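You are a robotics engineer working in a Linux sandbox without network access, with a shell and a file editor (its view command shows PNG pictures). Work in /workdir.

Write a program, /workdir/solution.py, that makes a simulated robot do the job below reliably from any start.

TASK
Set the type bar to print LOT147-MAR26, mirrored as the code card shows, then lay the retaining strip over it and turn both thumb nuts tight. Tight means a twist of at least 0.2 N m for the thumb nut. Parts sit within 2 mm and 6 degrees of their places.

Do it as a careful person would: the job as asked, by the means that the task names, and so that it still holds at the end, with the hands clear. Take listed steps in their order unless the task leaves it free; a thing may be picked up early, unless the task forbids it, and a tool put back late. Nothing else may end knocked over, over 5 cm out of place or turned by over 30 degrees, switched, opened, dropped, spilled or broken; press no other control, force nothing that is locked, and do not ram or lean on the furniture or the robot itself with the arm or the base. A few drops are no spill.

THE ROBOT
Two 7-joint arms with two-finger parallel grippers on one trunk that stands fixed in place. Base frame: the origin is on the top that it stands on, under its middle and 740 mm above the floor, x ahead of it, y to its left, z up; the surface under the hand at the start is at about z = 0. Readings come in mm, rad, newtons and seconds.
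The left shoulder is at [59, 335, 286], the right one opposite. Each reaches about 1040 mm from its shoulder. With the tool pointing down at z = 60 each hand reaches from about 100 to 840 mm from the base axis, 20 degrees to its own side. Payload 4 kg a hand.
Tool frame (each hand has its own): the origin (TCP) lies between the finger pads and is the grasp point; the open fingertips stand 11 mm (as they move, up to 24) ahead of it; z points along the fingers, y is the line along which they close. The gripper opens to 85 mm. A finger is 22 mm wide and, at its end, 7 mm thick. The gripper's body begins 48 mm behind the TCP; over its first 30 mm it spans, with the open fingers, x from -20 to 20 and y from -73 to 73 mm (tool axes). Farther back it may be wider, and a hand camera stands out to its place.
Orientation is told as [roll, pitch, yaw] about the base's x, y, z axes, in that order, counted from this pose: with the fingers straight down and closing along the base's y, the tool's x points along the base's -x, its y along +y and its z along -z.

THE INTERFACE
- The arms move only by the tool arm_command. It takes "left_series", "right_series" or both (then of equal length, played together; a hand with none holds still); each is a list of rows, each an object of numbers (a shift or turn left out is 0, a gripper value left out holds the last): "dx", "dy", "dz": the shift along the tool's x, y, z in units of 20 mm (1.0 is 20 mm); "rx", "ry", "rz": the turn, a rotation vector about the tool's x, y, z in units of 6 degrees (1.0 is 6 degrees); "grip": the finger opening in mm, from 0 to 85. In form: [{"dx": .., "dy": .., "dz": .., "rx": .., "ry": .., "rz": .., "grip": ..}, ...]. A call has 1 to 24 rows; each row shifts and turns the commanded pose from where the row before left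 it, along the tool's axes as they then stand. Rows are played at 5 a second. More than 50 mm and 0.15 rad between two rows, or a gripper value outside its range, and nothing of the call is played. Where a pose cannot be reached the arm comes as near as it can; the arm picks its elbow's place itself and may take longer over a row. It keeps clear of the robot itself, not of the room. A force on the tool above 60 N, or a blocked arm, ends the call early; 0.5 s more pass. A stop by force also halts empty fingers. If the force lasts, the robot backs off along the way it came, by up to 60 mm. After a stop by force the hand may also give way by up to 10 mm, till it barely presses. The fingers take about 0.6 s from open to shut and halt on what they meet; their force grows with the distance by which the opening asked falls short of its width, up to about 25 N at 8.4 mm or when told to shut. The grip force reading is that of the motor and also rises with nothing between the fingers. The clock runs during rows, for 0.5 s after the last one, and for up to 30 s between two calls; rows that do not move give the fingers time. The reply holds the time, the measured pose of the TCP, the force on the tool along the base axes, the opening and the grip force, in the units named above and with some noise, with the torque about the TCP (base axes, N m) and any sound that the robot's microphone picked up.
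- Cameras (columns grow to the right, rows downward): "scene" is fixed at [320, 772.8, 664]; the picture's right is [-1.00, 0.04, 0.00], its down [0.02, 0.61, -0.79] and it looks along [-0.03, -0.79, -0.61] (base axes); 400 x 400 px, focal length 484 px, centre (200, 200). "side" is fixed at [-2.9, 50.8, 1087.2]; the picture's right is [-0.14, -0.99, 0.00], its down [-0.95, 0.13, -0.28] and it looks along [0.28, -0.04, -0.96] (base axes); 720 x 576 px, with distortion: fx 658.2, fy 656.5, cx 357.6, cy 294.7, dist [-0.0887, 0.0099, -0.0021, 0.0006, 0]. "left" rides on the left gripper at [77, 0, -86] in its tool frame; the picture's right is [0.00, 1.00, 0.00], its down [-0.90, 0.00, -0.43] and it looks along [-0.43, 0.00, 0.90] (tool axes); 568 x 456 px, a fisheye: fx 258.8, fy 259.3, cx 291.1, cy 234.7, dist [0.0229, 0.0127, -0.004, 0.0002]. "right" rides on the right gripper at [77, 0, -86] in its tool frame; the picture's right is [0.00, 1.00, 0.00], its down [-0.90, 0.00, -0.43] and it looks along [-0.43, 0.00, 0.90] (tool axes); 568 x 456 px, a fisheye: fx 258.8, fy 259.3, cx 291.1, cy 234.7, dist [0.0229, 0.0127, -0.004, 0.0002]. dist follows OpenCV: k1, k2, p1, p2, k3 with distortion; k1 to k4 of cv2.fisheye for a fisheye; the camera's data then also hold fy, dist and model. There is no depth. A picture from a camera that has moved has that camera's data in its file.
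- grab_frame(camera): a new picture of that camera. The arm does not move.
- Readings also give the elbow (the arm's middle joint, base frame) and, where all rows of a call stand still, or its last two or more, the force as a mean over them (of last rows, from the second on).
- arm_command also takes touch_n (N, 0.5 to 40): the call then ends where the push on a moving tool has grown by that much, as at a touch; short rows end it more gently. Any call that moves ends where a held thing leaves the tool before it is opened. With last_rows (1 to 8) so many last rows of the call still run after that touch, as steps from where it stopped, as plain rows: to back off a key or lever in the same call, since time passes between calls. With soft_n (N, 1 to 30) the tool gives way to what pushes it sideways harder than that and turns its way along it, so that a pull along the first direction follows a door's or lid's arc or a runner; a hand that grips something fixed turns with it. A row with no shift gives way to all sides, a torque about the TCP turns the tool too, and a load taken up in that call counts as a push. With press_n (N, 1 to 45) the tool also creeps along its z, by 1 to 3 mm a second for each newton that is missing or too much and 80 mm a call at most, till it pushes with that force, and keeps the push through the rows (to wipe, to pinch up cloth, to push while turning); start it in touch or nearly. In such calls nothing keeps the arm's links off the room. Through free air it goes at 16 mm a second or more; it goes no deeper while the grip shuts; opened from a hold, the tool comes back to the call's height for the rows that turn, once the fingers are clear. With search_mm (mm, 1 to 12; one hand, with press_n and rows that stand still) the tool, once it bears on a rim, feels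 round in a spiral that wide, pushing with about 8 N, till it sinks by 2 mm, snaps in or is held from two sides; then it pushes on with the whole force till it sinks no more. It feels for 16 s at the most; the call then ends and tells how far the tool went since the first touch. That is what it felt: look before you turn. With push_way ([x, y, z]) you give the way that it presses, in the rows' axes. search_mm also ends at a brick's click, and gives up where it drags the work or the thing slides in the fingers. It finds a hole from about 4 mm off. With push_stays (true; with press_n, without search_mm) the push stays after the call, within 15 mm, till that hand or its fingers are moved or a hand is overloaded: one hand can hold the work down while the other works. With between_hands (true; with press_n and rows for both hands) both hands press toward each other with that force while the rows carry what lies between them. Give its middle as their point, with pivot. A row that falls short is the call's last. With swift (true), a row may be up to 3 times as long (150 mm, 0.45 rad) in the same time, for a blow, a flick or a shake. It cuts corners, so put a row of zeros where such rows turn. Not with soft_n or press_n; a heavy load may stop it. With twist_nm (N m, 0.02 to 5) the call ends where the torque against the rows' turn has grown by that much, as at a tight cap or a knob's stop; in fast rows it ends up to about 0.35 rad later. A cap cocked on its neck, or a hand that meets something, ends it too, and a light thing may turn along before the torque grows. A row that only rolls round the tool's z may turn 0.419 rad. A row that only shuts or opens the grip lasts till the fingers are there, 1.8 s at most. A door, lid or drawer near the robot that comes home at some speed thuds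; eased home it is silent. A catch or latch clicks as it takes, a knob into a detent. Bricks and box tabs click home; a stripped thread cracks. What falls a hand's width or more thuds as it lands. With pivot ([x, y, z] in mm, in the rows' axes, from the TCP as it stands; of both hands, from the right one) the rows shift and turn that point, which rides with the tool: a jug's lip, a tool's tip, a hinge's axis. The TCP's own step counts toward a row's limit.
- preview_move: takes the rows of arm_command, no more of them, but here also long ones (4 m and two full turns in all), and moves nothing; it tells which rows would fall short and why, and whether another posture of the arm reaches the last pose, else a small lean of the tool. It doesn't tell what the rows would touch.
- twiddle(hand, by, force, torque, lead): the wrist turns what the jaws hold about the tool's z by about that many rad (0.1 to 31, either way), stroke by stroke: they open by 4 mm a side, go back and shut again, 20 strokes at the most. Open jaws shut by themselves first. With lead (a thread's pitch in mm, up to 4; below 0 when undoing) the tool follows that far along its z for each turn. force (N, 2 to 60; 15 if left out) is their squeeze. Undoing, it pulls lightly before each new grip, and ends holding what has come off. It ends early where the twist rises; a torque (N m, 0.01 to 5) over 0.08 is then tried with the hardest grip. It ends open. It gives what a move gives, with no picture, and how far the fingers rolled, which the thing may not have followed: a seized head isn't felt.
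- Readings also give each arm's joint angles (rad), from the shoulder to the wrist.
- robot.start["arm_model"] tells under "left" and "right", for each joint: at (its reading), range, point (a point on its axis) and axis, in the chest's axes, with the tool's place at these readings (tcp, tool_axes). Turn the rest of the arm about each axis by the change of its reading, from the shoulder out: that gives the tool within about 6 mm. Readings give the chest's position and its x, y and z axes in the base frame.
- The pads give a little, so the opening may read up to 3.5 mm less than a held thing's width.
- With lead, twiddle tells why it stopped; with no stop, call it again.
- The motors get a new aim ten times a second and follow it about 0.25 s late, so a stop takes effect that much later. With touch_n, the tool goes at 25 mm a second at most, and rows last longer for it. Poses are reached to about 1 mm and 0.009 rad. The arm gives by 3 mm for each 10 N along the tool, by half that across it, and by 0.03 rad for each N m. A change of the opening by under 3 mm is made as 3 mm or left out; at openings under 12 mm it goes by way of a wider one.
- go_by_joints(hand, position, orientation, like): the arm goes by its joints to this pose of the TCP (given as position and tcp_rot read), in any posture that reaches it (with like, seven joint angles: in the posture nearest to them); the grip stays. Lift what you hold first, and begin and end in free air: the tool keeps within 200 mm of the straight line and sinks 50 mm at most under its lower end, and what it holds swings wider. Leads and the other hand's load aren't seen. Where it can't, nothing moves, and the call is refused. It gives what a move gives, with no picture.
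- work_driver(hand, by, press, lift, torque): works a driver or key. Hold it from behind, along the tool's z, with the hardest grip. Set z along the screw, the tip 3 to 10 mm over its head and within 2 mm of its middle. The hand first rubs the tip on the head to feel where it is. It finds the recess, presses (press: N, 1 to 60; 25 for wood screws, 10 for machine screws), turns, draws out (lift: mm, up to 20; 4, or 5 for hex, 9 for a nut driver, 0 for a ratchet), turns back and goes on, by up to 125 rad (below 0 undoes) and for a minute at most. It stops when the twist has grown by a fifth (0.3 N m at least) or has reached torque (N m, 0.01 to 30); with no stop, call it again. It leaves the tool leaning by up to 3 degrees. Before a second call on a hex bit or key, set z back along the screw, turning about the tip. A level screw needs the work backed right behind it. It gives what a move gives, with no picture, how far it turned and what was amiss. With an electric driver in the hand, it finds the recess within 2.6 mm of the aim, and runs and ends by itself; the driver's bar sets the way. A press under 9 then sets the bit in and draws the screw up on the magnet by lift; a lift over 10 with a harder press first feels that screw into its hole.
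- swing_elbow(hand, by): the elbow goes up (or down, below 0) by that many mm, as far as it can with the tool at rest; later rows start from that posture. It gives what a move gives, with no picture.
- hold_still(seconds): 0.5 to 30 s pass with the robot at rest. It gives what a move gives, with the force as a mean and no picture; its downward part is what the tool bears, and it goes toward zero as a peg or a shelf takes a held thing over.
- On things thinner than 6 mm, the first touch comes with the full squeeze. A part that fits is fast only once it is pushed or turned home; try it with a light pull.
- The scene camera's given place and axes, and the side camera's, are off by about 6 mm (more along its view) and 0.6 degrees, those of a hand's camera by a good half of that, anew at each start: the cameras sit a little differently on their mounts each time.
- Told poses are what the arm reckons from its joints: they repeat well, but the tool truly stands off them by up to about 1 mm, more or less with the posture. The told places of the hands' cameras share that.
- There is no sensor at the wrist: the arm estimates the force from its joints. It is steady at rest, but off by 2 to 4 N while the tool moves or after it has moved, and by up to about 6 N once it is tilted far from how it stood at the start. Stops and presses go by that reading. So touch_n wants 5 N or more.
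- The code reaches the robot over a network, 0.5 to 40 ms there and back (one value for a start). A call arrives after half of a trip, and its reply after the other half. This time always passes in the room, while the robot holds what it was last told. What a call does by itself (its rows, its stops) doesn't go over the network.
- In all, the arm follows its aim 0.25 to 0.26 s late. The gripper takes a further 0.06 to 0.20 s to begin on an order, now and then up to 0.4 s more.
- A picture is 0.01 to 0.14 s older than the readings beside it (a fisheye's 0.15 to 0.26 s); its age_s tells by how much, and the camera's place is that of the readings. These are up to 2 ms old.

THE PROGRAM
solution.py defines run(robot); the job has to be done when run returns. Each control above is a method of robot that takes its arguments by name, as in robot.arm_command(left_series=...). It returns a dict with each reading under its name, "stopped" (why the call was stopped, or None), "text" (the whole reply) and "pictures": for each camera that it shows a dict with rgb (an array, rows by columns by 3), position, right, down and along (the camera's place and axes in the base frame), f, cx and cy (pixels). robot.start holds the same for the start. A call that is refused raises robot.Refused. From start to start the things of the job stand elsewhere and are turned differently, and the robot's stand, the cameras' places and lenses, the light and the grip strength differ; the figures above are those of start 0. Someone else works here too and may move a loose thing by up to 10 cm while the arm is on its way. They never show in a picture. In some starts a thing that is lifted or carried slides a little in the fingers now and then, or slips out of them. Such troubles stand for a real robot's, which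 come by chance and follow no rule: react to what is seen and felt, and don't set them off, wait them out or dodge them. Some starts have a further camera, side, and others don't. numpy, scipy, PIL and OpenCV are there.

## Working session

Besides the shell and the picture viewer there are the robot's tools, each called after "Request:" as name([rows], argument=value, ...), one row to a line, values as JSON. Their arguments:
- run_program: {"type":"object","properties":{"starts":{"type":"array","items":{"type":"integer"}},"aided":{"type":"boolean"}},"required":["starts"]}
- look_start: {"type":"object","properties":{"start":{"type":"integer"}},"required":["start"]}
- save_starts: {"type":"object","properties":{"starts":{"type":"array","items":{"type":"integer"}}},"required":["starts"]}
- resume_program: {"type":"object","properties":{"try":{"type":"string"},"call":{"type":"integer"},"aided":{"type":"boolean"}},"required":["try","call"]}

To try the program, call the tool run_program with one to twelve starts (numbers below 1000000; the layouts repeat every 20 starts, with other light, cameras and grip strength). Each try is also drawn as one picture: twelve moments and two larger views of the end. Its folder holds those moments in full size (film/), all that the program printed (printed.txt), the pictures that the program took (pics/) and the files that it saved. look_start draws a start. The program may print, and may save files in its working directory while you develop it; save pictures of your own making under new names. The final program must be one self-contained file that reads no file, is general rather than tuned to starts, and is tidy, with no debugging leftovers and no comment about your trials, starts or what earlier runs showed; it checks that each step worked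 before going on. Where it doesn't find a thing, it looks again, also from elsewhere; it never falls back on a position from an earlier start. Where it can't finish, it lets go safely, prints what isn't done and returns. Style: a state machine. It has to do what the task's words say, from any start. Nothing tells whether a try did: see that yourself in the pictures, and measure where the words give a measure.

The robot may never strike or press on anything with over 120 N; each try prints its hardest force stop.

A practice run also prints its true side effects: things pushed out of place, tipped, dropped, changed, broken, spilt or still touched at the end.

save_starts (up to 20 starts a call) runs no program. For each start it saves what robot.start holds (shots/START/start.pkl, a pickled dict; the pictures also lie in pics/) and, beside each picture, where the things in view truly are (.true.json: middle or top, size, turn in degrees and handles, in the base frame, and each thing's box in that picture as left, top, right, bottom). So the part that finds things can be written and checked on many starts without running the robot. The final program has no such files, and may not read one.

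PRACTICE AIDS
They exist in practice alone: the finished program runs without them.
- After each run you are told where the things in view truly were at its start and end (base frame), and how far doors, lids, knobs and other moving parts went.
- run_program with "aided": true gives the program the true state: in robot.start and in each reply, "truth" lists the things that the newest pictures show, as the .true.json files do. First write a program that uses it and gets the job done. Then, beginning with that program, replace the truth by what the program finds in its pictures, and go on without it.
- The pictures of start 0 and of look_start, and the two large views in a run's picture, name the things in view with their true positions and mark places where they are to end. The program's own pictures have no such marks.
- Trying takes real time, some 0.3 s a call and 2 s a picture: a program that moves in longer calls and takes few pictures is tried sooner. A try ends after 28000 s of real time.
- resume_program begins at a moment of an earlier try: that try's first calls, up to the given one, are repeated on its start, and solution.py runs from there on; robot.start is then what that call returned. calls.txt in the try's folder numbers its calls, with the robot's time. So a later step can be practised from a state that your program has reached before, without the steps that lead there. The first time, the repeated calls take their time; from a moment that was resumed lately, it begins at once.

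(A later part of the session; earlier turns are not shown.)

```bash
cd /workdir; ls; wc src/*; cat mk.sh; cat src/a_head.py src/b_vision.py
```

```text
dev
mk.sh
pics
runs
shots
solution.py
src
src_bak1
src_bak2
src_bak3
start0
v
  182  1089  7294 src/a_head.py
  445  3071 24358 src/b_vision.py
  214  1177 11105 src/c_arm.py
  326  1919 15493 src/d_parts.py
  200  1521 12355 src/e_scene.py
  172  1202  9786 src/f_plan.py
  403  1862 18369 src/g_job.py
 1942 11841 98760 total
#!/bin/bash
cd /workdir
if [ "$1" = final ]; then cat src/[a-y]_*.py > solution.py; else cat src/[a-y]_*.py dev/hook.py $1 > solution.py; fi
mkdir -p /tmp/chk; cd /tmp/chk; PYTHONDONTWRITEBYTECODE=1 PYTHONPATH=$PYTHONPATH:/workdir python -c "import solution" && wc -l /workdir/solution.py; date
"""Sets LOT147-MAR26 in the type bar, lays the retaining strip over it and tightens both thumb nuts.

Everything is found with the two hand cameras, whose mounts are calibrated on the empty bar.
Lengths are in mm and angles in degrees, in the base frame unless a name says otherwise.
"""
import itertools
import math
from contextlib import suppress
from dataclasses import dataclass, replace
from functools import lru_cache

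import cv2
import numpy as np
from scipy import ndimage
from scipy.cluster.hierarchy import fclusterdata
from scipy.optimize import least_squares
from scipy.spatial.transform import Rotation

CODE = "LOT147-MAR26"

# The bar's x axis runs from its last pocket to its first one, at the robot's right; slugs and strip lie alike.
BAR_SIZE, BAR_TOP, PLATE_SIZE, PLATE_TOP = (283.6, 44.2), 34.0, (330.0, 66.0), 12.0
POCKET_SIZE, POCKET_PITCH, POCKET_FLOOR = (15.3, 25.2), 17.0, 22.0
STUD_X, STUD_TOP = 123.5, 50.0
SLUG_THICK, SLUG_HEAD, SLUG_FOOT, SLUG_LEDGE, SLUG_HIGH, GLYPH_Z = 14.0, 18.0, 24.0, 12.0, 34.0, 33.2
TRAY_SIZE, TRAY_RIM, TRAY_FLOOR, TRAY_TOP = (190.0, 125.0), 6.0, 4.0, 10.0
STRIP_SIZE, STRIP_THICK, WINDOW_SIZE, REST_SIZE, REST_TOP = (282.0, 42.0), 8.0, (205.8, 19.5), (172.0, 60.0), 12.0
NUT_WIDE, NUT_HIGH, NUT_BORE, NUT_COLLAR, THREAD_PITCH = 26.0, 12.0, 6.0, (13.0, 3.0), 1.0
CARD_HIGH, CARD_LEAN = 265.0, 0.36

# The strokes of each sign as it prints, on a grid of 4 by 6 units of 2 mm.
FONT = {
    "L": [[(0, 6), (0, 0), (4, 0)]],
    "O": [[(1, 0), (0, 1), (0, 5), (1, 6), (3, 6), (4, 5), (4, 1), (3, 0), (1, 0)]],
    "T": [[(0, 6), (4, 6)], [(2, 6), (2, 0)]],
    "M": [[(0, 0), (0, 6), (2, 2.6), (4, 6), (4, 0)]],
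    "A": [[(0, 0), (2, 6), (4, 0)], [(0.7, 2), (3.3, 2)]],
    "R": [[(0, 0), (0, 6), (3, 6), (4, 5), (4, 4), (3, 3), (0, 3)], [(2, 3), (4, 0)]],
    "F": [[(4, 6), (0, 6), (0, 0)], [(0, 3), (3, 3)]],
    "-": [[(0, 3), (4, 3)]],
    "1": [[(0.5, 4.5), (2, 6), (2, 0)], [(0.3, 0), (3.7, 0)]],
    "2": [[(0, 5), (1, 6), (3, 6), (4, 5), (4, 4), (0, 0), (4, 0)]],
    "3": [[(0, 6), (4, 6), (2, 3.5), (3, 3.5), (4, 2.5), (4, 1), (3, 0), (0, 0)]],
    "4": [[(3, 0), (3, 6), (0, 2), (4, 2)]],
    "5": [[(4, 6), (0, 6), (0, 3.5), (3, 3.5), (4, 2.5), (4, 1), (3, 0), (0, 0)]],
    "6": [[(3.5, 6), (1.5, 6), (0, 4), (0, 1), (1, 0), (3, 0), (4, 1), (4, 2.5), (3, 3.5), (0, 3.5)]],
    "7": [[(0, 6), (4, 6), (1.5, 0)]],
}
SYMMETRIC = "O-"


# ---------------------------------------------------------------- geometry

UP = np.array([0.0, 0.0, 1.0])
TOOL_DOWN = np.diag([-1.0, 1.0, -1.0])
CAMERA_AT = np.array([77.0, 0.0, -86.0])


def about_y(angle):
    c, s = math.cos(math.radians(angle)), math.sin(math.radians(angle))
    return np.array([[c, 0, s], [0, 1, 0], [-s, 0, c]])


def about_z(angle):
    c, s = math.cos(math.radians(angle)), math.sin(math.radians(angle))
    return np.array([[c, -s, 0], [s, c, 0], [0, 0, 1]])


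def wrapped(angle, period=360.0):
    return (angle + period / 2) % period - period / 2


def apart(a, b):
    """The level distance of two points."""
    return math.hypot(a[0] - b[0], a[1] - b[1])


@dataclass(frozen=True, eq=False)
class Place:
    """Where a thing stands: the middle of its underside and its turn about the vertical."""
    p: np.ndarray
    yaw: float = 0.0
    is_flat: bool = True

    def point(self, local):
        return self.p + np.asarray(local, float) @ about_z(self.yaw).T

    def local(self, point):
        return (np.asarray(point, float) - self.p) @ about_z(self.yaw)

    def shifted(self, x=0.0, y=0.0, z=0.0):
        return Place(self.point([x, y, z]), self.yaw)


@dataclass(frozen=True, eq=False)
class Pose:
    """A pose of the tool: pointing down, turned by yaw, then tilted about its closing line (camera up)."""
    p: np.ndarray
    yaw: float
    tilt: float = 0.0

    @property
    def axes(self):
        return about_z(self.yaw) @ TOOL_DOWN @ about_y(self.tilt)

    def raised(self, by):
        return replace(self, p=self.p + by * UP)

    def at_least(self, height):
        return self.raised(max(0.0, height - self.p[2]))

    def toward(self, other, part):
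        return Pose(self.p + part * (other.p - self.p), self.yaw + part * (other.yaw - self.yaw),
                    self.tilt + part * (other.tilt - self.tilt))


def line(start, end, step=45.0, turn=8.0):
    """Poses from start (left out) to end, in steps of at most that shift and turn."""
    count = max(1, math.ceil(np.linalg.norm(end.p - start.p) / step),
                math.ceil(math.hypot(end.yaw - start.yaw, end.tilt - start.tilt) / turn))
    return [start.toward(end, (i + 1) / count) for i in range(count)]


def grid(half_x, half_y, step):
    """Points of a level grid about the origin, x by y by 3."""
    nx, ny = round(half_x / step), round(half_y / step)
    x, y = np.meshgrid(np.arange(-nx, nx + 1) * step, np.arange(-ny, ny + 1) * step, indexing="ij")
    return np.dstack([x, y, np.zeros_like(x)]).astype(float)


def outline(size, pieces=(1, 1), centre=0.0):
    """The edges of a level rectangle, anticlockwise and cut into pieces, as pairs of points."""
    corners = np.array([(-1, -1, 0), (1, -1, 0), (1, 1, 0), (-1, 1, 0)]) * [size[0] / 2, size[1] / 2, 0]
    corners += [centre, 0, 0]
    edges = []
    for i in range(4):
        marks = np.linspace(corners[i], corners[(i + 1) % 4], pieces[i % 2] + 1)
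        edges += zip(marks[:-1], marks[1:])
    return np.array(edges)


def block(size, bottom, top):
    """The corners of an upright box."""
    return np.concatenate([outline(size)[:, 0] + height * UP for height in (bottom, top)])


def drum(wide, bottom, top):
    """Points round the two ends of an upright cylinder."""
    return np.array([about_z(turn) @ [wide / 2, 0.0, height] for turn in range(0, 360, 18) for height in (bottom, top)])


def along(edges, count=10):
    part = np.linspace(0.1, 0.9, count)[None, :, None]
    return edges[:, :1] * (1 - part) + edges[:, 1:] * part


def box_gap(points, place, size):
    """The level distance of points from a rectangle, below 0 inside it."""
    over = np.abs(place.local(points)[..., :2]) - np.asarray(size) / 2
    return np.linalg.norm(np.maximum(over, 0), axis=-1) + np.minimum(over.max(axis=-1), 0)


def pocket_x(index):
    return ((len(CODE) - 1) / 2 - index) * POCKET_PITCH


def tip_ahead(opening):
    """How far the fingertips stand ahead of the TCP."""
    return float(np.interp(opening, [0, 18, 26, 42, 60, 85], [24.0, 24.4, 24.1, 22.6, 19.2, 11.0]))


@lru_cache(maxsize=None)
def hand_hull(opening):
    """Points on the outside of fingers, gripper, cameras and wrist, in the tool frame."""
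    tip, half = tip_ahead(opening), opening / 2
    points = [(x, side * y, tip - back) for back, thick in ((0, 7.5), (9, 8), (18, 10), (28, 17), (40, 27))
              for x in (-11, -4, 4, 11) for side in (-1, 1) for y in (half, half + thick)]
    blocks = [((-20, 20), 70, (-48, -78)), ((70, 97), 15, (-76, -112)), ((82,), 48, (-130, -155)),
              ((-58,), 18, (-80, -102, -125))]
    points += [(x, y, z) for xs, wide, zs in blocks for x in xs for y in np.linspace(-wide, wide, 3 + wide // 12) for z in zs]
    points += [(46 * math.cos(a), 46 * math.sin(a), z) for a in np.arange(8) * math.pi / 4 for z in (-95, -125, -190, -290)]
    return np.array(points, float)


# ---------------------------------------------------------------- vision

def sample(image, pixels):
    """The image at these (column, row) pairs."""
    count = pixels.size // 2
    rows = np.resize(pixels.astype(np.float32), (count // 256 + 1, 256, 2))
    values = cv2.remap(image, rows, None, cv2.INTER_LINEAR, borderMode=cv2.BORDER_REPLICATE)
    return values.reshape((-1,) + image.shape[2:])[:count].reshape(pixels.shape[:-1] + image.shape[2:])


class Eye:
    """What is known of one hand's camera: the error of its mount and its colours for wood and paper."""

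    def __init__(self):
        self.mount = np.zeros(6)
        self.wood, self.paper = -0.45, 0.0


class View:
    """One picture of a hand's fisheye camera."""

    def __init__(self, picture, eye, tcp, tool, opening):
        self.eye, self.tcp, self.tool, self.opening = eye, tcp, tool, opening
        rgb = np.asarray(picture["rgb"], np.float32)[..., :3]
        self.light, self.red, self.blue = rgb.mean(axis=2), rgb[..., 0], rgb[..., 2]
        self.log_light = np.log(self.light + 15)
        self.colour = np.log(cv2.GaussianBlur(rgb, (0, 0), 0.6) + 6)
        self.blueness = self.colour[..., 2] - self.colour[..., 0]
        u, _, v = np.linalg.svd(np.array([picture["right"], picture["down"], picture["along"]], float).T)
        self.told_axes, self.told_place = u @ v, tcp + tool @ CAMERA_AT
        self.focal = np.array([picture["f"], picture.get("fy", picture["f"])], float)
        self.centre = np.array([picture["cx"], picture["cy"]], float)
        self.lens = np.array(picture["dist"][:4], float)

    @property
    def tone(self):
        """Blueness on a scale with the table's wood at 0 and white paper at 1."""
        return (self.blueness - np.float32(self.eye.wood)) / np.float32(self.eye.paper - self.eye.wood)

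    @property
    def place(self):
        return self.told_place + self.told_axes @ self.eye.mount[:3]

    def in_camera(self, points, mount=None):
        mount = self.eye.mount if mount is None else mount
        return ((points - self.told_place) @ self.told_axes - mount[:3]) @ Rotation.from_rotvec(mount[3:]).as_matrix()

    def project(self, points, mount=None):
        q = self.in_camera(points, mount)
        off = np.hypot(q[..., 0], q[..., 1]) + 1e-9
        angle = np.arctan2(off, q[..., 2])
        a2, k = angle ** 2, self.lens
        bent = angle * (1 + a2 * (k[0] + a2 * (k[1] + a2 * (k[2] + a2 * k[3]))))
        return q[..., :2] * (bent / off)[..., None] * self.focal + self.centre

    def sees(self, points):
        """Which points lie in the picture and are not hidden by the gripper."""
        q, pixels = self.in_camera(points), self.project(points)
        seen = q[..., 2] > 0.5 * np.linalg.norm(q, axis=-1)
        seen &= np.all((pixels > 4) & (pixels < np.array(self.light.shape[::-1]) - 5), axis=-1)
        origin, ray = (self.place - self.tcp) @ self.tool, (points - self.place) @ self.tool
        tip, half = tip_ahead(self.opening), self.opening / 2
        for x, front in ((20.0, -10.0), (12.0, tip + 2), (-12.0, tip + 2)):
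            part = (x - origin[0]) / np.minimum(ray[..., 0], -1e-6)
            y, z = np.abs(origin[1] + part * ray[..., 1]), origin[2] + part * ray[..., 2]
            finger = (z < front) & (y > half - 1) & (y < half + 12 + 0.8 * (tip - z))
            seen &= ~((part < 1) & (finger | (z < -45)))
        return seen

    def at(self, image, points):
        return sample(image, self.project(points))

    def at_height(self, point, height):
        """The point of that height on the line of sight through a point."""
        ray = point - self.place
        return self.place + ray * ((height - self.place[2]) / ray[..., 2])[..., None]


def mosaic(views, points, channel):
    """A channel at these points, each from the view that looks at it most steeply, and which points were seen."""
    values, best = None, np.zeros(points.shape[:-1])
    for view in views:
        ray = view.place - points
        steep = np.where(view.sees(points), ray[..., 2] / np.linalg.norm(ray, axis=-1), 0.0)
        seen = view.at(getattr(view, channel), points)
        values = np.zeros_like(seen) if values is None else values
        better = steep > best
        values[better], best[better] = seen[better], steep[better]
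    return values, best > 0


def disc(radius):
    return cv2.getStructuringElement(cv2.MORPH_ELLIPSE, (2 * radius + 1, 2 * radius + 1))


def morph(mask, operation, radius):
    return cv2.morphologyEx(mask.astype(np.uint8), operation, disc(radius)).astype(bool)


def blobs(mask, least):
    """The connected parts of a mask with at least that many cells, the largest first."""
    labels, count = ndimage.label(mask)
    sizes = np.bincount(labels.ravel(), minlength=count + 1)[1:]
    return [labels == i + 1 for i in np.argsort(-sizes) if sizes[i] >= least]


def peaks(score, least, spacing):
    """The cells of a score's local maxima, the highest first."""
    cells = np.argwhere((score >= ndimage.maximum_filter(score, spacing)) & (score > least))
    return sorted(map(tuple, cells), key=lambda cell: -score[cell])


def long_box(points):
    """The place and size of the least rectangle round level points, its x axis toward the robot's right."""
    (x, y), (a, b), yaw = cv2.minAreaRect(points[:, :2].astype(np.float32))
    if a < b:
        a, b, yaw = b, a, yaw + 90
    return Place(np.array([x, y, 0.0]), wrapped(yaw + 90, 180) - 90), (a, b)


def learn_colours(view):
    """Takes the camera's colours from a view of the table with a card at its far side."""
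    points = grid(250, 300, 4) + [view.place[0] + 60, view.place[1], 0]
    values = view.at(view.blueness, points)[view.sees(points) & (view.at(view.light, points) > 45)]
    levels = np.arange(-1.4, 0.8, 0.01)
    counts = ndimage.gaussian_filter1d(np.histogram(values, np.r_[levels, 0.8] - 0.005)[0].astype(float), 3)
    wood = levels[np.argmax(counts * (levels < np.percentile(values, 45)))]
    view.eye.wood = wood
    tops = counts * (counts >= ndimage.maximum_filter1d(counts, 11)) * (np.abs(levels - wood - 0.55) < 0.3)
    view.eye.paper = levels[np.argmax(tops)] if tops.any() else wood + 0.45


def find_edges(image, pixels, window):
    """Finds the falling edge next to each row of pixels: a point on it, its normal and its contrast per pixel."""
    tangent = pixels[:, -1] - pixels[:, 0]
    normal = tangent[:, ::-1] * [-1, 1] / (np.linalg.norm(tangent, axis=1, keepdims=True) + 1e-9)
    offsets = np.arange(-window - 1, window + 1.01, 0.25)
    profile = sample(image, pixels[:, :, None] + normal[:, None, None] * offsets[:, None]).mean(axis=1)
    fall = -4 * ndimage.gaussian_filter1d(profile, 2.0, axis=1, order=1, mode="nearest")
    tops = np.where(fall >= ndimage.maximum_filter1d(fall, 3, axis=1), fall, 0) * (np.abs(offsets) <= window)
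    top = np.argmax(tops * np.exp(-0.5 * (offsets / (0.6 * window)) ** 2), axis=1).clip(1, len(offsets) - 2)
    rows = np.arange(len(pixels))
    before, peak, after = fall[rows, top - 1], fall[rows, top], fall[rows, top + 1]
< truncated lines 353-391 >
...e)
        trials.append((score[i, j], place.shifted(i - reach, j - reach)))
    return max(trials, key=lambda trial: trial[0])[1]


BAR_EDGES = np.concatenate([outline(BAR_SIZE, (14, 2))] + [outline(POCKET_SIZE, centre=pocket_x(i))[:, ::-1]
                                                           for i in range(len(CODE))]) + BAR_TOP * UP
TRAY_EDGES = outline(TRAY_SIZE, (12, 8)) + TRAY_TOP * UP
STRIP_EDGES = np.concatenate([outline(STRIP_SIZE, (12, 6)), outline(WINDOW_SIZE, (6, 4))[:, ::-1]]) + STRIP_THICK * UP


def calibrate(views, bar):
    """Fits the camera's mount and the bar's place to views of the empty bar from several sides, of which the
    first shows all of it. Gives them with the share of the bar's edges that agree."""
    eye, count = views[0].eye, len(views)
    points = along(BAR_EDGES)
    heights = np.arange(-14.0, 14.1, 2.0)
    bar = Place(bar.p, best_place(views[0], views[0].light, BAR_EDGES, bar, 22, heights, np.arange(-3.0, 3.1)).yaw)
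    shifts = [best_place(view, view.light, BAR_EDGES, bar, 22, heights, (-0.6, 0.0, 0.6)).p - bar.p for view in views]

    def project_each(x):
        return [view.project(Place(bar.p + shift + x[3 * i:3 * i + 3], bar.yaw + x[-1]).point(points))
                for i, (view, shift) in enumerate(zip(views, shifts))]

    def project_all(x):
        placed = Place(bar.p + [x[6], x[7], 0], bar.yaw + x[8]).point(points)
        return [view.project(placed + x[9 + 3 * i:12 + 3 * i], x[:6]) for i, view in enumerate(views)]

    images = [view.light for view in views]
    usable = np.concatenate([view.sees(bar.point(points) + shift).all(axis=1) for view, shift in zip(views, shifts)])
    rough, _ = fit_edges(images, project_each, usable, np.zeros(3 * count + 1), np.r_[[4.0] * 3 * count, 2.0], 2.5, (4, 3, 2))
    drawn = np.concatenate(project_each(rough)).mean(axis=1)[usable]
    doubt = np.r_[[4.0] * 3, [0.008] * 3, 20.0, 20.0, 3.0, [0.25] * 3 * count]
    start = np.r_[eye.mount, np.zeros(3 + 3 * count)]
    start = least_squares(lambda x: np.r_[(np.concatenate(project_all(x)).mean(axis=1)[usable] - drawn).ravel(),
                                          (x - start) / doubt], start, x_scale=doubt).x
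    start[9:] = 0
    x, share = fit_edges(images, project_all, usable, start, doubt, 2.5, (3, 2, 1.5, 1.2))
    return x[:6], Place(bar.p + [x[6], x[7], 0], bar.yaw + x[8]), share


def fit_bar(view, bar, filled):
    """The bar's place as it shows in one view, in which that many of its pockets are filled or hidden."""
    points = along(np.concatenate([BAR_EDGES[:-4 * len(CODE)], BAR_EDGES[len(BAR_EDGES) - 4 * max(0, len(CODE) - filled):]]))

    def placed(x):
        return Place(bar.point([x[0], x[1], 0]), bar.yaw + x[2])

    x, share = fit_edges([view.light], lambda x: [view.project(placed(x).point(points))], view.sees(bar.point(points)).all(axis=1),
                         np.zeros(3), np.array([0.3, 1.0, 0.2]), 2.5, (3, 2, 1.2))
    return placed(x) if share > 0.5 else bar


def glyph_ink(sign, points, blur):
    """How dark a slug's face is at these points of its own frame."""
    gap = np.full(points.shape[:-1], np.inf)
    for stroke in FONT[sign]:
        corners = (np.array(stroke, float) - [2, 3]) * [-2, 2]
        for a, b in zip(corners[:-1], corners[1:]):
            part = np.clip((points[..., :2] - a) @ (b - a) / ((b - a) @ (b - a)), 0, 1)
            gap = np.minimum(gap, np.linalg.norm(points[..., :2] - a - part[..., None] * (b - a), axis=-1))
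    return 1 / (1 + np.exp((gap - 1.05) / blur))


class Patch:
    """The points of a slug's face at which it is compared with the signs, whatever shadow lies across it."""

    def __init__(self, half_x, half_y, step, blur):
        self.points = grid(half_x, half_y, step)
        x, y, _ = self.points.reshape(-1, 3).T
        self.shading = np.linalg.qr(np.array([x ** 0, x, y], np.float32).T)[0]
        self.glyphs = {sign: self.pattern(-glyph_ink(sign, self.points, blur).ravel()) for sign in FONT}

    def pattern(self, values):
        values = values - values @ self.shading @ self.shading.T
        return values / (np.linalg.norm(values, axis=-1, keepdims=True) + 1e-6)


COARSE, FINE = Patch(6, 8, 1.0, 0.5), Patch(5.5, 7.5, 0.5, 0.35)


def fit_glyph(view, sign, face):
    """Refines the place of a face that shows this sign; gives it with the match, 1 at best."""
    def moved(x):
        return Place(face.point([x[0], x[1], 0]), face.yaw + x[2])

    def residuals(x):
        return FINE.pattern(view.at(view.log_light, moved(x).point(FINE.points)).ravel()) - FINE.glyphs[sign]

    x, steps = np.zeros(3), np.diag([0.25, 0.25, 2.0])
    for _ in range(6):
        slopes = np.array([residuals(x + step) - residuals(x - step) for step in steps]).T / 2
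        x -= steps @ np.clip(np.linalg.lstsq(slopes, residuals(x), rcond=None)[0], -3, 3)
    return moved(x), 1 - 0.5 * np.sum(residuals(x) ** 2)


def read_face(view, point, reach=4, signs=tuple(FONT), turns=tuple(range(0, 360, 10))):
    """The likeliest signs of a face near a point, as (match, sign, place of the face), the best first."""
    field = grid(6 + reach, 8 + reach, 1.0)
    soft = cv2.GaussianBlur(view.log_light, (0, 0), 0.6)
    patches = view.at(soft, np.array([Place(point, turn).point(field) for turn in turns]))
    windows = np.lib.stride_tricks.sliding_window_view(patches, COARSE.points.shape[:2], axis=(1, 2))
    match = COARSE.pattern(windows.reshape(windows.shape[:3] + (-1,))) @ np.float32([COARSE.glyphs[sign] for sign in signs]).T
    readings = []
    for index in np.argsort(-match.max(axis=(0, 1, 2)))[:4]:
        turn, i, j = np.unravel_index(np.argmax(match[..., index]), match.shape[:3])
        sign = signs[index]
        face, score = fit_glyph(view, sign, Place(point, turns[turn]).shifted(i - reach, j - reach))
        readings.append((score, sign, face))
    return sorted(readings, key=lambda reading: -reading[0])


def looks_like_face(view, sign, face):
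    """Whether the whole face is in sight, with dark strokes on an even, pale ground."""
    points, ink = face.point(FINE.points), glyph_ink(sign, FINE.points, 0.35)
    light, ground = view.at(view.light, points), ink < 0.1
    white, evenness = np.median(light[ground]), 0.85 if sign == "-" else 0.55
    return bool(view.sees(points[::11, ::15]).all() and np.median(light[ink > 0.85]) < 0.5 * white
                and np.percentile(light[ground], 8) > evenness * white and 0.35 < np.median(view.at(view.tone, points)[ground]) < 1.6)


def find_faces(view, centre, reach, allowed):
    """Reads the upturned slug faces at the height of centre; allowed(points) tells where they may be."""
    points = grid(reach, reach, 1.0) + centre
    light, tone = view.at(view.light, points), view.at(view.tone, points)
    white = cv2.morphologyEx(light, cv2.MORPH_CLOSE, disc(3))
    pale = cv2.GaussianBlur((tone > 0.25).astype(np.float32), (0, 0), 3.0)
    ink = cv2.GaussianBlur(np.where(tone > 0.1, 1 - light / (white + 1), 0).astype(np.float32), (0, 0), 3.5)
    score = ink * (pale > 0.6) * view.sees(points) * allowed(points)
    faces = []
    for cell in peaks(score, 0.04, 11)[:30]:
        best, second = read_face(view, points[cell])[:2]
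        if best[0] > 0.77 and 1 - second[0] > 1.2 * (1 - best[0]) and looks_like_face(view, *best[1:]):
            faces.append(best)
    return sorted(faces, key=lambda face: -face[0])


def find_nuts(views, centre, half_x, half_y, allowed):
    """Brass rings with a dark bore whose tops lie at the height of centre, as (score, middle), the best first."""
    step = 1.5
    points = grid(half_x, half_y, step) + centre
    offsets = grid(24, 24, step)
    radius, bearing = np.hypot(offsets[..., 0], offsets[..., 1]), np.arctan2(offsets[..., 1], offsets[..., 0])

    def mean(image, inner, outer, sector=True):
        kernel = ((radius >= inner) & (radius <= outer) & sector).astype(np.float32)
        return cv2.filter2D(image, -1, kernel / kernel.sum(), borderType=cv2.BORDER_REPLICATE)

    found = []
    for view in views:
        colour, tone = view.at(view.colour, points), view.at(view.tone, points)
        light = colour[..., :2].mean(axis=2)
        brass = np.dstack([1.5 * light, colour[..., 1] - colour[..., 2]])
        rims = []
        for middle in np.arange(8) * math.pi / 4:
            sector = np.cos(bearing - middle) > 0.9
            rims.append(np.linalg.norm(mean(brass, 6, 11, sector) - mean(brass, 16, 21, sector), axis=2))
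        rim = np.sort(rims, axis=0)[1:4].mean(axis=0)
        bore = np.min([mean(light, 5, 10, np.cos(bearing - middle) > 0.7) for middle in np.arange(4) * math.pi / 2], axis=0)
        score = np.sqrt(np.maximum(bore - mean(light, 0, 2.2), 0) * rim) * (mean(tone, 5, 11) < 0.25)
        score *= morph(view.sees(points), cv2.MORPH_ERODE, 7) & allowed(points)
        found += [(score[cell], points[cell]) for cell in peaks(score, 0.22, 15)]
    nuts = []
    for score, point in sorted(found, key=lambda nut: -nut[0]):
        if all(apart(point, other) > 20 for _, other in nuts):
            nuts.append((score, point))
    return nuts


def find_bore(view, top, reach=2.0):
    """The middle of a nut's bore near a point of its top, and how much darker it is than the brass."""
    shifts, patch = grid(reach, reach, 0.2).reshape(-1, 3), grid(6, 6, 0.5).reshape(-1, 3)
    radius = np.linalg.norm(patch, axis=1)
    light = view.at(view.light, top + shifts[:, None] + patch)
    bore, brass = (light[:, ring].mean(axis=1) for ring in (radius <= NUT_BORE / 2, (radius > 3.4) & (radius < 5.5)))
    best = np.argmax(brass - bore)
    return top + shifts[best], 1 - bore[best] / (brass[best] + 1)


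def unevenness(view, top):
    """How much the light varies from the bore outward over a nut: little on its flat top, much round its collar."""
    radii, bearings = np.arange(5.0, 10.1, 0.5), np.radians(np.arange(0, 360, 15))
    spokes = radii[:, None, None] * np.stack([np.cos(bearings), np.sin(bearings), 0 * bearings], axis=-1)
    light = view.at(view.log_light, top + spokes)
    return np.median(np.std(light - np.vander(radii, 2) @ np.polyfit(radii, light, 1), axis=0))


def silhouette(view, solids, middle, half):
    """How much of each cell of a level 1 mm grid round a point is hidden by convex solids."""
    fine = np.zeros((8 * half + 4, 8 * half + 4), np.uint8)
    for solid in solids:
        corners = 4 * ((view.at_height(solid, middle[2]) - middle)[:, 1::-1] + half) + 1.5
        cv2.fillConvexPoly(fine, cv2.convexHull(np.round(corners).astype(np.int32)), 255)
    return cv2.resize(fine, None, fx=0.25, fy=0.25, interpolation=cv2.INTER_AREA) / np.float32(255)


def slug_colour(known, steel, view, points):
    """From -1 to 1: how much each cell of such a grid looks like a slug, which is bluer than wood and warmer than steel.
    It is 0 where known solids account for the cell, and in shadows before the steel solids, which are warm too."""
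    half, tone, light = len(points) // 2, view.at(view.tone, points), view.at(view.light, points)
    hidden, on_steel = (cv2.dilate(silhouette(view, solids, points[half, half], half), disc(1)) for solids in (known, steel))
    weight, warmth = view.sees(points) * (1 - hidden), (1.15 - tone) / 0.1
    on_steel = on_steel * weight > 0.5
    if on_steel.sum() > 500:
        lit = on_steel & (light > 0.75 * np.percentile(light[on_steel], 75))
        warmth = np.where(on_steel, np.minimum((0.93 * np.median(tone[lit]) - tone) / 0.04, lit), warmth)
    return np.float32(np.clip(np.minimum((tone - 0.4) / 0.2, warmth), -1, 1) * weight)


def brass_colour(view, points):
    """From -1 to 1: how much each cell of a level grid looks like brass. That is yellower than the wood round it,
    or else glares, which counts for half."""
    def over_ground(values):
        values = values - np.median(values[is_wood])
        return values - (cv2.medianBlur(np.clip(120 * values * is_wood + 128.5, 0, 255).astype(np.uint8), 61) - 128.0) / 120

    tone, (red, green, blue) = view.at(view.tone, points), np.moveaxis(view.at(view.colour, points), -1, 0)
    is_wood = tone <= max(0.5, tone.min())
    yellow, orange = over_ground(green - blue), over_ground(red - green)
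    hue = cv2.morphologyEx(np.minimum(yellow, yellow - 1.5 * orange) * (view.at(view.light, points) > 25), cv2.MORPH_CLOSE, disc(1))
    glare = (over_ground(green) > 0.3) & (yellow + orange > -0.25)
    return np.float32(np.where(glare, np.maximum(hue / 0.1 - 1, 0.5), hue / 0.1 - 1).clip(-1, 1) * view.sees(points))


def fit_silhouette(views, colour, shapes, middle, turns, reach):
    """Tries shapes, each a list of convex solids, at these turns and within reach of a point, on the patches that
    colour(view, grid) marks. Gives the best one's match, 1 where it covers a patch exactly, its index and its place."""
    half, trials = 40, []
    patches = [colour(view, grid(half + reach, half + reach, 1.0) + middle) for view in views]
    for (index, solids), turn in itertools.product(enumerate(shapes), turns):
        shadows = [silhouette(view, Place(middle, turn).point(solids), middle, half) for view in views]
        score = sum(cv2.matchTemplate(image, shadow, cv2.TM_CCORR)
                    - cv2.matchTemplate(np.maximum(image, 0), cv2.dilate(shadow, disc(3)) - shadow, cv2.TM_CCORR)
                    for image, shadow in zip(patches, shadows))
        i, j = np.unravel_index(np.argmax(score), score.shape)
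        trials.append((score[i, j], score[i, j] / np.sum(shadows), index, Place(middle + [i - reach, j - reach, 0], turn)))
    return max(trials, key=lambda trial: trial[0])[1:]


def find_strip(views, near):
    """The place of the blue strip in a region of points at about its height."""
    tone, seen = mosaic(views, near, "tone")
    for blob in blobs(morph(seen & (tone > 1.7), cv2.MORPH_CLOSE, 2), 500):
        place, size = long_box(near[blob])
        if 0.85 < size[0] / STRIP_SIZE[0] < 1.25 and 0.6 < size[1] / STRIP_SIZE[1] < 1.6:
            return place
    return None


def fit_strip(views, strip, doubt, reach, heights=(0.0,)):
    """Fits the strip's top face, from a guess of its place. Gives the place, the slopes across and along it
    in degrees, and the share of its edges that agree. doubt is for x, y, z, yaw and the slopes."""
    blues = [view.blue - np.float32(math.exp(view.eye.wood)) * view.red for view in views]
    points, middle = along(STRIP_EDGES), best_place(views[0], blues[0], STRIP_EDGES, strip, reach, heights).p

    def placed(x):
        return middle + x[:3] + points @ Rotation.from_euler("xyz", [x[4], x[5], strip.yaw + x[3]], degrees=True).as_matrix().T

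    usable = np.concatenate([view.sees(placed(np.zeros(6))).all(axis=1) for view in views])
    x, share = fit_edges(blues, lambda x: [view.project(placed(x)) for view in views], usable, np.zeros(6),
                         np.array(doubt, float), 2.0, (7, 4, 2.5, 1.5))
    return Place(middle + x[:3], strip.yaw + x[3]), x[4:], share
```

```bash
cd /workdir; cat src/d_parts.py
```

```text
# ---------------------------------------------------------------- parts

@dataclass(frozen=True, eq=False)
class Grasp:
    """How an arm holds a part: with the tool at pose, the part stands at place."""
    arm: Arm
    pose: Pose
    place: Place
    width: float

    def pose_for(self, place):
        """The pose of the tool that brings the part to this place."""
        turn = wrapped(place.yaw - self.place.yaw)
        return self.arm.wound(Pose(place.p + about_z(turn) @ (self.pose.p - self.place.p), self.pose.yaw + turn, self.pose.tilt))

    def place_at(self, tcp, axes):
        """Where the part is with the tool there."""
        turn = axes @ self.pose.axes.T
        return Place(tcp + turn @ (self.place.p - self.pose.p), self.place.yaw + math.degrees(math.atan2(turn[1, 0], turn[0, 0])))


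def triangulate(first, first_point, second, second_point):
    """The point on the second view's line of sight that lies nearest to the first view's."""
    slopes = [(point - view.place) / (point - view.place)[2] for view, point in ((first, first_point), (second, second_point))]
    parting, miss = slopes[1] - slopes[0], first.at_height(first_point, second_point[2]) - second_point
    return second_point + slopes[1] * (miss @ parting) / (parting @ parting)


def level(height, levels):
    """A measured height, or the known level that it stands for."""
    nearest = min(levels, key=lambda known: abs(known - height))
    return nearest if abs(nearest - height) < 2.5 else max(height, 0.0)


class Part:
    """A loose thing of the job. Its place is None as long as it is not known."""
    name = ""
    size, high = (0.0, 0.0), 0.0
    tip_height, finger_room = 0.0, 16.0
    look_height, seat_doubt, play = 100.0, 4.0, 1.3
    rim, seat, release_room, swing = 0.0, 0.0, 10.0, 0.0

    def __init__(self):
        self.place, self.done, self.troubles = None, False, 0

    def corners(self, place):
        rim = outline(self.size, (math.ceil(self.size[0] / 15), 2))[:, 0]
        return place.point(np.concatenate([rim, rim + self.high * UP]))

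    def grasp(self, arm, turn, tilt, width, at=(0.0, 0.0)):
        """The grasp at a point of the part, with the tool turned against it and tilted by these angles."""
        pose = Pose(np.zeros(3), self.place.yaw + turn, tilt)
        tip = self.tip_height + 11 * abs(math.sin(math.radians(tilt)))
        middle = self.place.point([*at, (tip + self.high) / 2])
        reach = tip_ahead(width) + (self.high - tip) / 2 / pose.axes[2, 2]
        tcp = middle - reach * pose.axes[:, 2]
        return Grasp(arm, arm.wound(replace(pose, p=tcp)), self.place, width)

    def grasps(self, arm):
        """The grasps from which the part can be put in its place."""
        return [self.grasp(arm, turn, 0.0, self.size[1]) for turn in (0.0, 180.0)]

    def other_grasps(self, arm):
        """The grasps that only serve to bring the part to a better spot."""
        return []

    def targets(self, grasp):
        """The places in which the part is right, as the arm that holds it reckons them."""
        raise NotImplementedError

    def sight(self, view, scene):
        """Finds the part anywhere in a view. Tells whether it did."""
        raise NotImplementedError

    def measure(self, first, second):
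        """The exact place from the view in which it was sighted and a closer one, or None."""
        raise NotImplementedError

    def find_near(self, view, place):
        """The exact place of the part where it is expected within a few millimetres, or None."""
        raise NotImplementedError

    def find_in_hand(self, view, place):
        """The same for the part in the fingers."""
        raise NotImplementedError

    def sits_at(self, view, place):
        seen = self.find_near(view, place)
        return seen is not None and apart(seen.p, place.p) < 1.8 and abs(wrapped(seen.yaw - place.yaw)) < 6


class Slug(Part):
    size, high = (SLUG_THICK, SLUG_FOOT), SLUG_HIGH
    tip_height = SLUG_LEDGE + 3.5
    rim, seat = BAR_TOP, POCKET_FLOOR

    def __init__(self, sign):
        super().__init__()
        self.sign, self.name = sign, f"slug {sign}"

    def grasps(self, arm):
        """The fingers stand a little aside, away from the slug in the pocket before."""
        return [self.grasp(arm, turn, 0.0, SLUG_HEAD, (-3.0, 0.0)) for turn in (0.0, 180.0)]

    def other_grasps(self, arm):
        return [self.grasp(arm, turn, tilt, SLUG_THICK if turn % 180 else SLUG_HEAD)
                for turn in (0.0, 90.0, 180.0, 270.0) for tilt in (0.0, -15.0, 15.0, -30.0, 30.0)]

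    def targets(self, grasp):
        return [grasp.arm.bar.shifted(pocket_x(CODE.index(self.sign)), 0.0, POCKET_FLOOR)]

    def stand_under(self, face, yaw):
        """The place of the slug with that face; a sign that reads alike both ways is taken as turned near yaw."""
        turn = yaw + wrapped(face.yaw - yaw, 180) if self.sign in SYMMETRIC else face.yaw
        return Place(face.p - GLYPH_Z * UP, turn)

    def sight(self, view, scene):
        return self in scene.read_slugs(view, self.place.p + GLYPH_Z * UP)

    def measure(self, first, second):
        sighted, near = self.find_near(first, self.place), self.find_near(second, self.place, 7)
        if sighted is None or near is None:
            return None
        face = triangulate(first, sighted.p + GLYPH_Z * UP, second, near.p + GLYPH_Z * UP)
        height = level(face[2] - GLYPH_Z, (0.0, TRAY_FLOOR))
        return Place(second.at_height(face, height + GLYPH_Z) - GLYPH_Z * UP, near.yaw)

    def find_near(self, view, place, reach=4):
        match, _, face = read_face(view, place.p + GLYPH_Z * UP, reach, [self.sign], place.yaw + np.arange(-10, 11, 10))[0]
        return self.stand_under(face, place.yaw) if match > 0.76 else None

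    def find_in_hand(self, view, place):
        """The fingers set the slug's turn and its place along their closing line."""
        seen = self.find_near(view, place)
        if seen is None or abs(wrapped(seen.yaw - place.yaw)) > 8:
            return None
        return Place(seen.p - (seen.p - view.tcp) @ view.tool[:, 1] * view.tool[:, 1], place.yaw)


class Strip(Part):
    name = "retaining strip"
    size, high = STRIP_SIZE, STRIP_THICK
    tip_height = 2.0
    look_height, play = 220.0, 5.0
    rim, seat, release_room = POCKET_FLOOR + SLUG_HIGH, BAR_TOP, 14.0
    rail_y, rail_width = (STRIP_SIZE[1] + WINDOW_SIZE[1]) / 4, 12.0

    def grasps(self, arm):
        return super().grasps(arm) if self.place.is_flat else []

    def other_grasps(self, arm):
        """Across the whole strip, or across one of its rails with a finger in the window."""
        holds = ((0.0, self.size[1]), (-self.rail_y, self.rail_width), (self.rail_y, self.rail_width))
        return [self.grasp(arm, turn, 0.0, width, (x, y))
                for x in (0.0, -30.0, 30.0) for y, width in holds for turn in (0.0, 180.0)]

    def targets(self, grasp):
        bar = grasp.arm.bar
        return [Place(bar.p + BAR_TOP * UP, bar.yaw + turn) for turn in (0.0, 180.0)]

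    def sight(self, view, scene):
        rough = find_strip([view], grid(240, 300, 2.5) + self.place.p + STRIP_THICK * UP)
        if rough is None:
            return False
        self.place, _, share = fit_strip([view], rough, (6, 6, 8, 2, 8, 3), 20, np.arange(0.0, 61.0, 6.0))
        return share > 0.5

    def measure(self, first, second):
        """A strip that leans is given the height of its lower edge."""
        found, (roll, pitch), share = fit_strip([first, second], self.place, (3, 3, 4, 2, 8, 3), 4)
        is_flat = abs(roll) < 8 and abs(pitch) < 2
        height = level(found.p[2] - (not is_flat) * STRIP_SIZE[1] / 2 * abs(math.sin(math.radians(roll))), (0.0, REST_TOP, BAR_TOP))
        return Place(np.r_[found.p[:2], height], found.yaw, is_flat) if share > 0.5 else None

    def find_near(self, view, place):
        frame = place.point(along(outline((2 * STUD_X - 20, 2 * self.rail_y), (8, 1))) + STRIP_THICK * UP)
        found, _, share = fit_strip([view], place, (3, 3, 0.1, 2, 0.1, 0.1), 8)
        return found if share > 0.4 and np.sum(view.sees(frame) & (view.at(view.tone, frame) < 1.6)) < 0.1 * view.sees(frame).sum() else None

    def sits_at(self, view, place):
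        seen = self.find_near(view, place)
        return seen is not None and np.all(np.abs(place.local(seen.p)[:2]) < (3.0, 1.8)) and abs(wrapped(seen.yaw - place.yaw)) < 2

    def find_in_hand(self, view, place):
        found, slopes, share = fit_strip([view], place, (3, 3, 1, 2, 0.5, 2), 5)
        if share > 0.5 and abs(slopes[1]) > 2:
            raise Trouble("the retaining strip hangs askew in the fingers")
        return Place(np.r_[found.p[:2], place.p[2]], found.yaw) if share > 0.5 else None


class Nut(Part):
    size, high = (NUT_WIDE, NUT_WIDE), NUT_HIGH
    tip_height, finger_room, seat_doubt, play = 2.5, 18.0, 1.0, 2.5
    rim, seat, release_room, swing = STUD_TOP, STUD_TOP - 2.0, 7.0, 70.0

    def __init__(self, end):
        super().__init__()
        self.end, self.name = end, "right thumb nut" if end > 0 else "left thumb nut"

    def grasps(self, arm):
        return [self.grasp(arm, turn, 0.0, NUT_WIDE) for turn in np.arange(0.0, 360.0, 30.0)]

    def other_grasps(self, arm):
        return [self.grasp(arm, turn, tilt, NUT_WIDE) for turn in np.arange(0.0, 360.0, 45.0) for tilt in (-15.0, 15.0, -30.0, 30.0)]

    def targets(self, grasp):
        bar = grasp.arm.bar
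        first_stroke = bar.yaw + self.swing / 2 + grasp.place.yaw - grasp.pose.yaw
        return [Place(bar.point([self.end * STUD_X, 0.0, self.seat]), first_stroke + turn) for turn in (0.0, 180.0)]

    def sight(self, view, scene):
        top = self.place.p + NUT_HIGH * UP
        found = find_nuts([view], top, 120, 120, scene.is_table)
        found = [point for score, point in found if score > max(0.45, 0.65 * found[0][0])]
        if found:
            self.place = Place(min(found, key=lambda point: apart(point, top)) - NUT_HIGH * UP, scene.bar.yaw)
        return bool(found)

    def measure(self, first, second):
        sighted, near = self.find_near(first, self.place), self.find_near(second, self.place, 4.0)
        if sighted is None or near is None:
            return None
        top = triangulate(first, sighted.p + NUT_HIGH * UP, second, near.p + NUT_HIGH * UP)
        height = level(top[2] - NUT_HIGH, (0.0, TRAY_FLOOR))
        return Place(first.at_height(sighted.p + NUT_HIGH * UP, height + NUT_HIGH) - NUT_HIGH * UP, near.yaw)

    def find_near(self, view, place, reach=3.0):
        top, darkness = find_bore(view, place.p + NUT_HIGH * UP, reach)
        return Place(top - NUT_HIGH * UP, place.yaw) if darkness > 0.2 else None

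    def find_in_hand(self, view, place):
        return self.find_near(view, place, 5.0)

    def is_upside_down(self, views):
        return np.mean([unevenness(view, self.place.p + NUT_HIGH * UP) for view in views]) > 0.038

    def sits_at(self, view, place):
        """Whether brass hides the blue strip all round the stud."""
        ring = np.concatenate([Place(place.p, turn).point([[6.0, 0.0, 9.0], [9.0, 0.0, 9.0]]) for turn in range(0, 360, 15)])
        return np.mean(view.at(view.tone, ring) < 0.6) > 0.85


@dataclass(frozen=True, eq=False)
class Posture:
    """A way to lie. The part's convex solids are spun about its axis and leaned over by the first of leans; the
    further leans lead back to upright, each with the fingers on that width and that far clear of the table."""
    kind: str
    upright: tuple
    spin: float
    leans: tuple
    width: float = 0.0
    clear: float = 0.0

    @property
    def leaned(self):
        return np.array(self.upright) @ (about_y(self.leans[0]) @ about_z(self.spin)).T

    @property
    def origin(self):
        """Where the upright part's own origin lies, from the middle of the underside."""
        low, high = self.leaned.min(axis=(0, 1)), self.leaned.max(axis=(0, 1))
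        return -np.r_[(low + high)[:2] / 2, low[2]]

    @property
    def solids(self):
        return self.leaned + self.origin


SLUG_SOLIDS = (block((SLUG_THICK, SLUG_FOOT), 0.0, SLUG_LEDGE), block((SLUG_THICK, SLUG_HEAD), SLUG_LEDGE, SLUG_HIGH))
EDGE_LEAN = 90 + math.degrees(math.atan2((SLUG_FOOT - SLUG_HEAD) / 2, SLUG_HIGH - SLUG_LEDGE))
SLUG_POSTURES = [Posture("slug", SLUG_SOLIDS, 0.0, (0.0,)),
                 Posture("slug", SLUG_SOLIDS, 0.0, (90.0, 0.0), SLUG_HEAD, SLUG_LEDGE + 1.5),
                 Posture("slug", SLUG_SOLIDS, 90.0, (EDGE_LEAN, 0.0), SLUG_THICK, 8.0),
                 Posture("slug", SLUG_SOLIDS, 90.0, (180.0, EDGE_LEAN, 0.0), SLUG_THICK, 8.0)]
NUT_SOLIDS = (drum(NUT_COLLAR[0], 0.0, NUT_COLLAR[1]), drum(NUT_WIDE, NUT_COLLAR[1], NUT_HIGH))
NUT_UPSIDE_DOWN, NUT_ON_EDGE, NUT_UPRIGHT = [Posture("thumb nut", NUT_SOLIDS, 0.0, leans, NUT_WIDE, 1.5)
                                             for leans in ((180.0, 90.0, 0.0), (90.0, 0.0), (0.0,))]


class Fallen(Part):
    """A slug or nut that has to be brought to a free spot and stood up there."""
    finger_room = 13.0

    def __init__(self, posture, place):
        super().__init__()
        self.posture, self.place, self.name = posture, place, f"fallen {posture.kind}"
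        self.high = np.ptp(posture.solids[..., 2])
        self.tip_height = float(np.interp(self.high, (12.0, 14.0, 26.0, 34.0), (2.5, 7.5, 11.0, 15.5)))
        self.size = np.ptp(posture.solids[posture.solids[..., 2] > self.tip_height], axis=0)[:2]

    @classmethod
    def find(cls, views, colour, postures, point, floors):
        """The part of that colour which the views show near a point, in one of the postures and on a floor, or None."""
        shapes = [posture.solids for posture in postures]
        fits = [fit_silhouette(views, colour, shapes, np.r_[point[:2], floor], range(0, 360, 15), 24) for floor in floors(point, 20.0)]
        _, _, rough = max(fits, key=lambda fit: fit[0] - 0.3 * (fit[2].p[2] not in floors(fit[2].p, 5.0)))
        match, index, place = fit_silhouette(views, colour, shapes, rough.p, range(0, 360, 5), 8)
        return cls(postures[index], place) if match > 0.3 else None

    @property
    def is_upright(self):
        return len(self.posture.leans) == 1

    def grasps(self, arm):
        return []

    def other_grasps(self, arm):
        turns = np.arange(0.0, 360.0, 45.0 if self.posture in (NUT_UPSIDE_DOWN, NUT_UPRIGHT) else 90.0)
        return [self.grasp(arm, turn, tilt, self.size[0 if turn % 180 else 1]) for turn in turns for tilt in (0.0, -15.0, 15.0)]

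    def turning(self, arm, first_tilt):
        """The grasp for turning the part over, the part in its next posture and the same hold on that."""
        def tcp_height(tilt, clear):
            return clear + tip_ahead(now.width) * math.cos(math.radians(tilt)) + 11 * abs(math.sin(math.radians(tilt)))

        def hold(tcp, tilt):
            return Grasp(arm, arm.wound(Pose(self.place.point(tcp), self.place.yaw, tilt)), self.place, now.width)

        now, then = self.posture, replace(self.posture, leans=self.posture.leans[1:])
        turn = then.leans[0] - now.leans[0]
        tcp, rotation = tcp_height(first_tilt, 1.5) * UP, about_y(turn)
        missing = tcp_height(first_tilt + turn, now.clear) - (rotation @ (tcp - now.origin) + then.origin)[2]
        tcp[0] = missing / rotation[2, 0]
        return hold(tcp, first_tilt), Fallen(then, self.place), hold(rotation @ (tcp - now.origin) + then.origin, first_tilt + turn)
```

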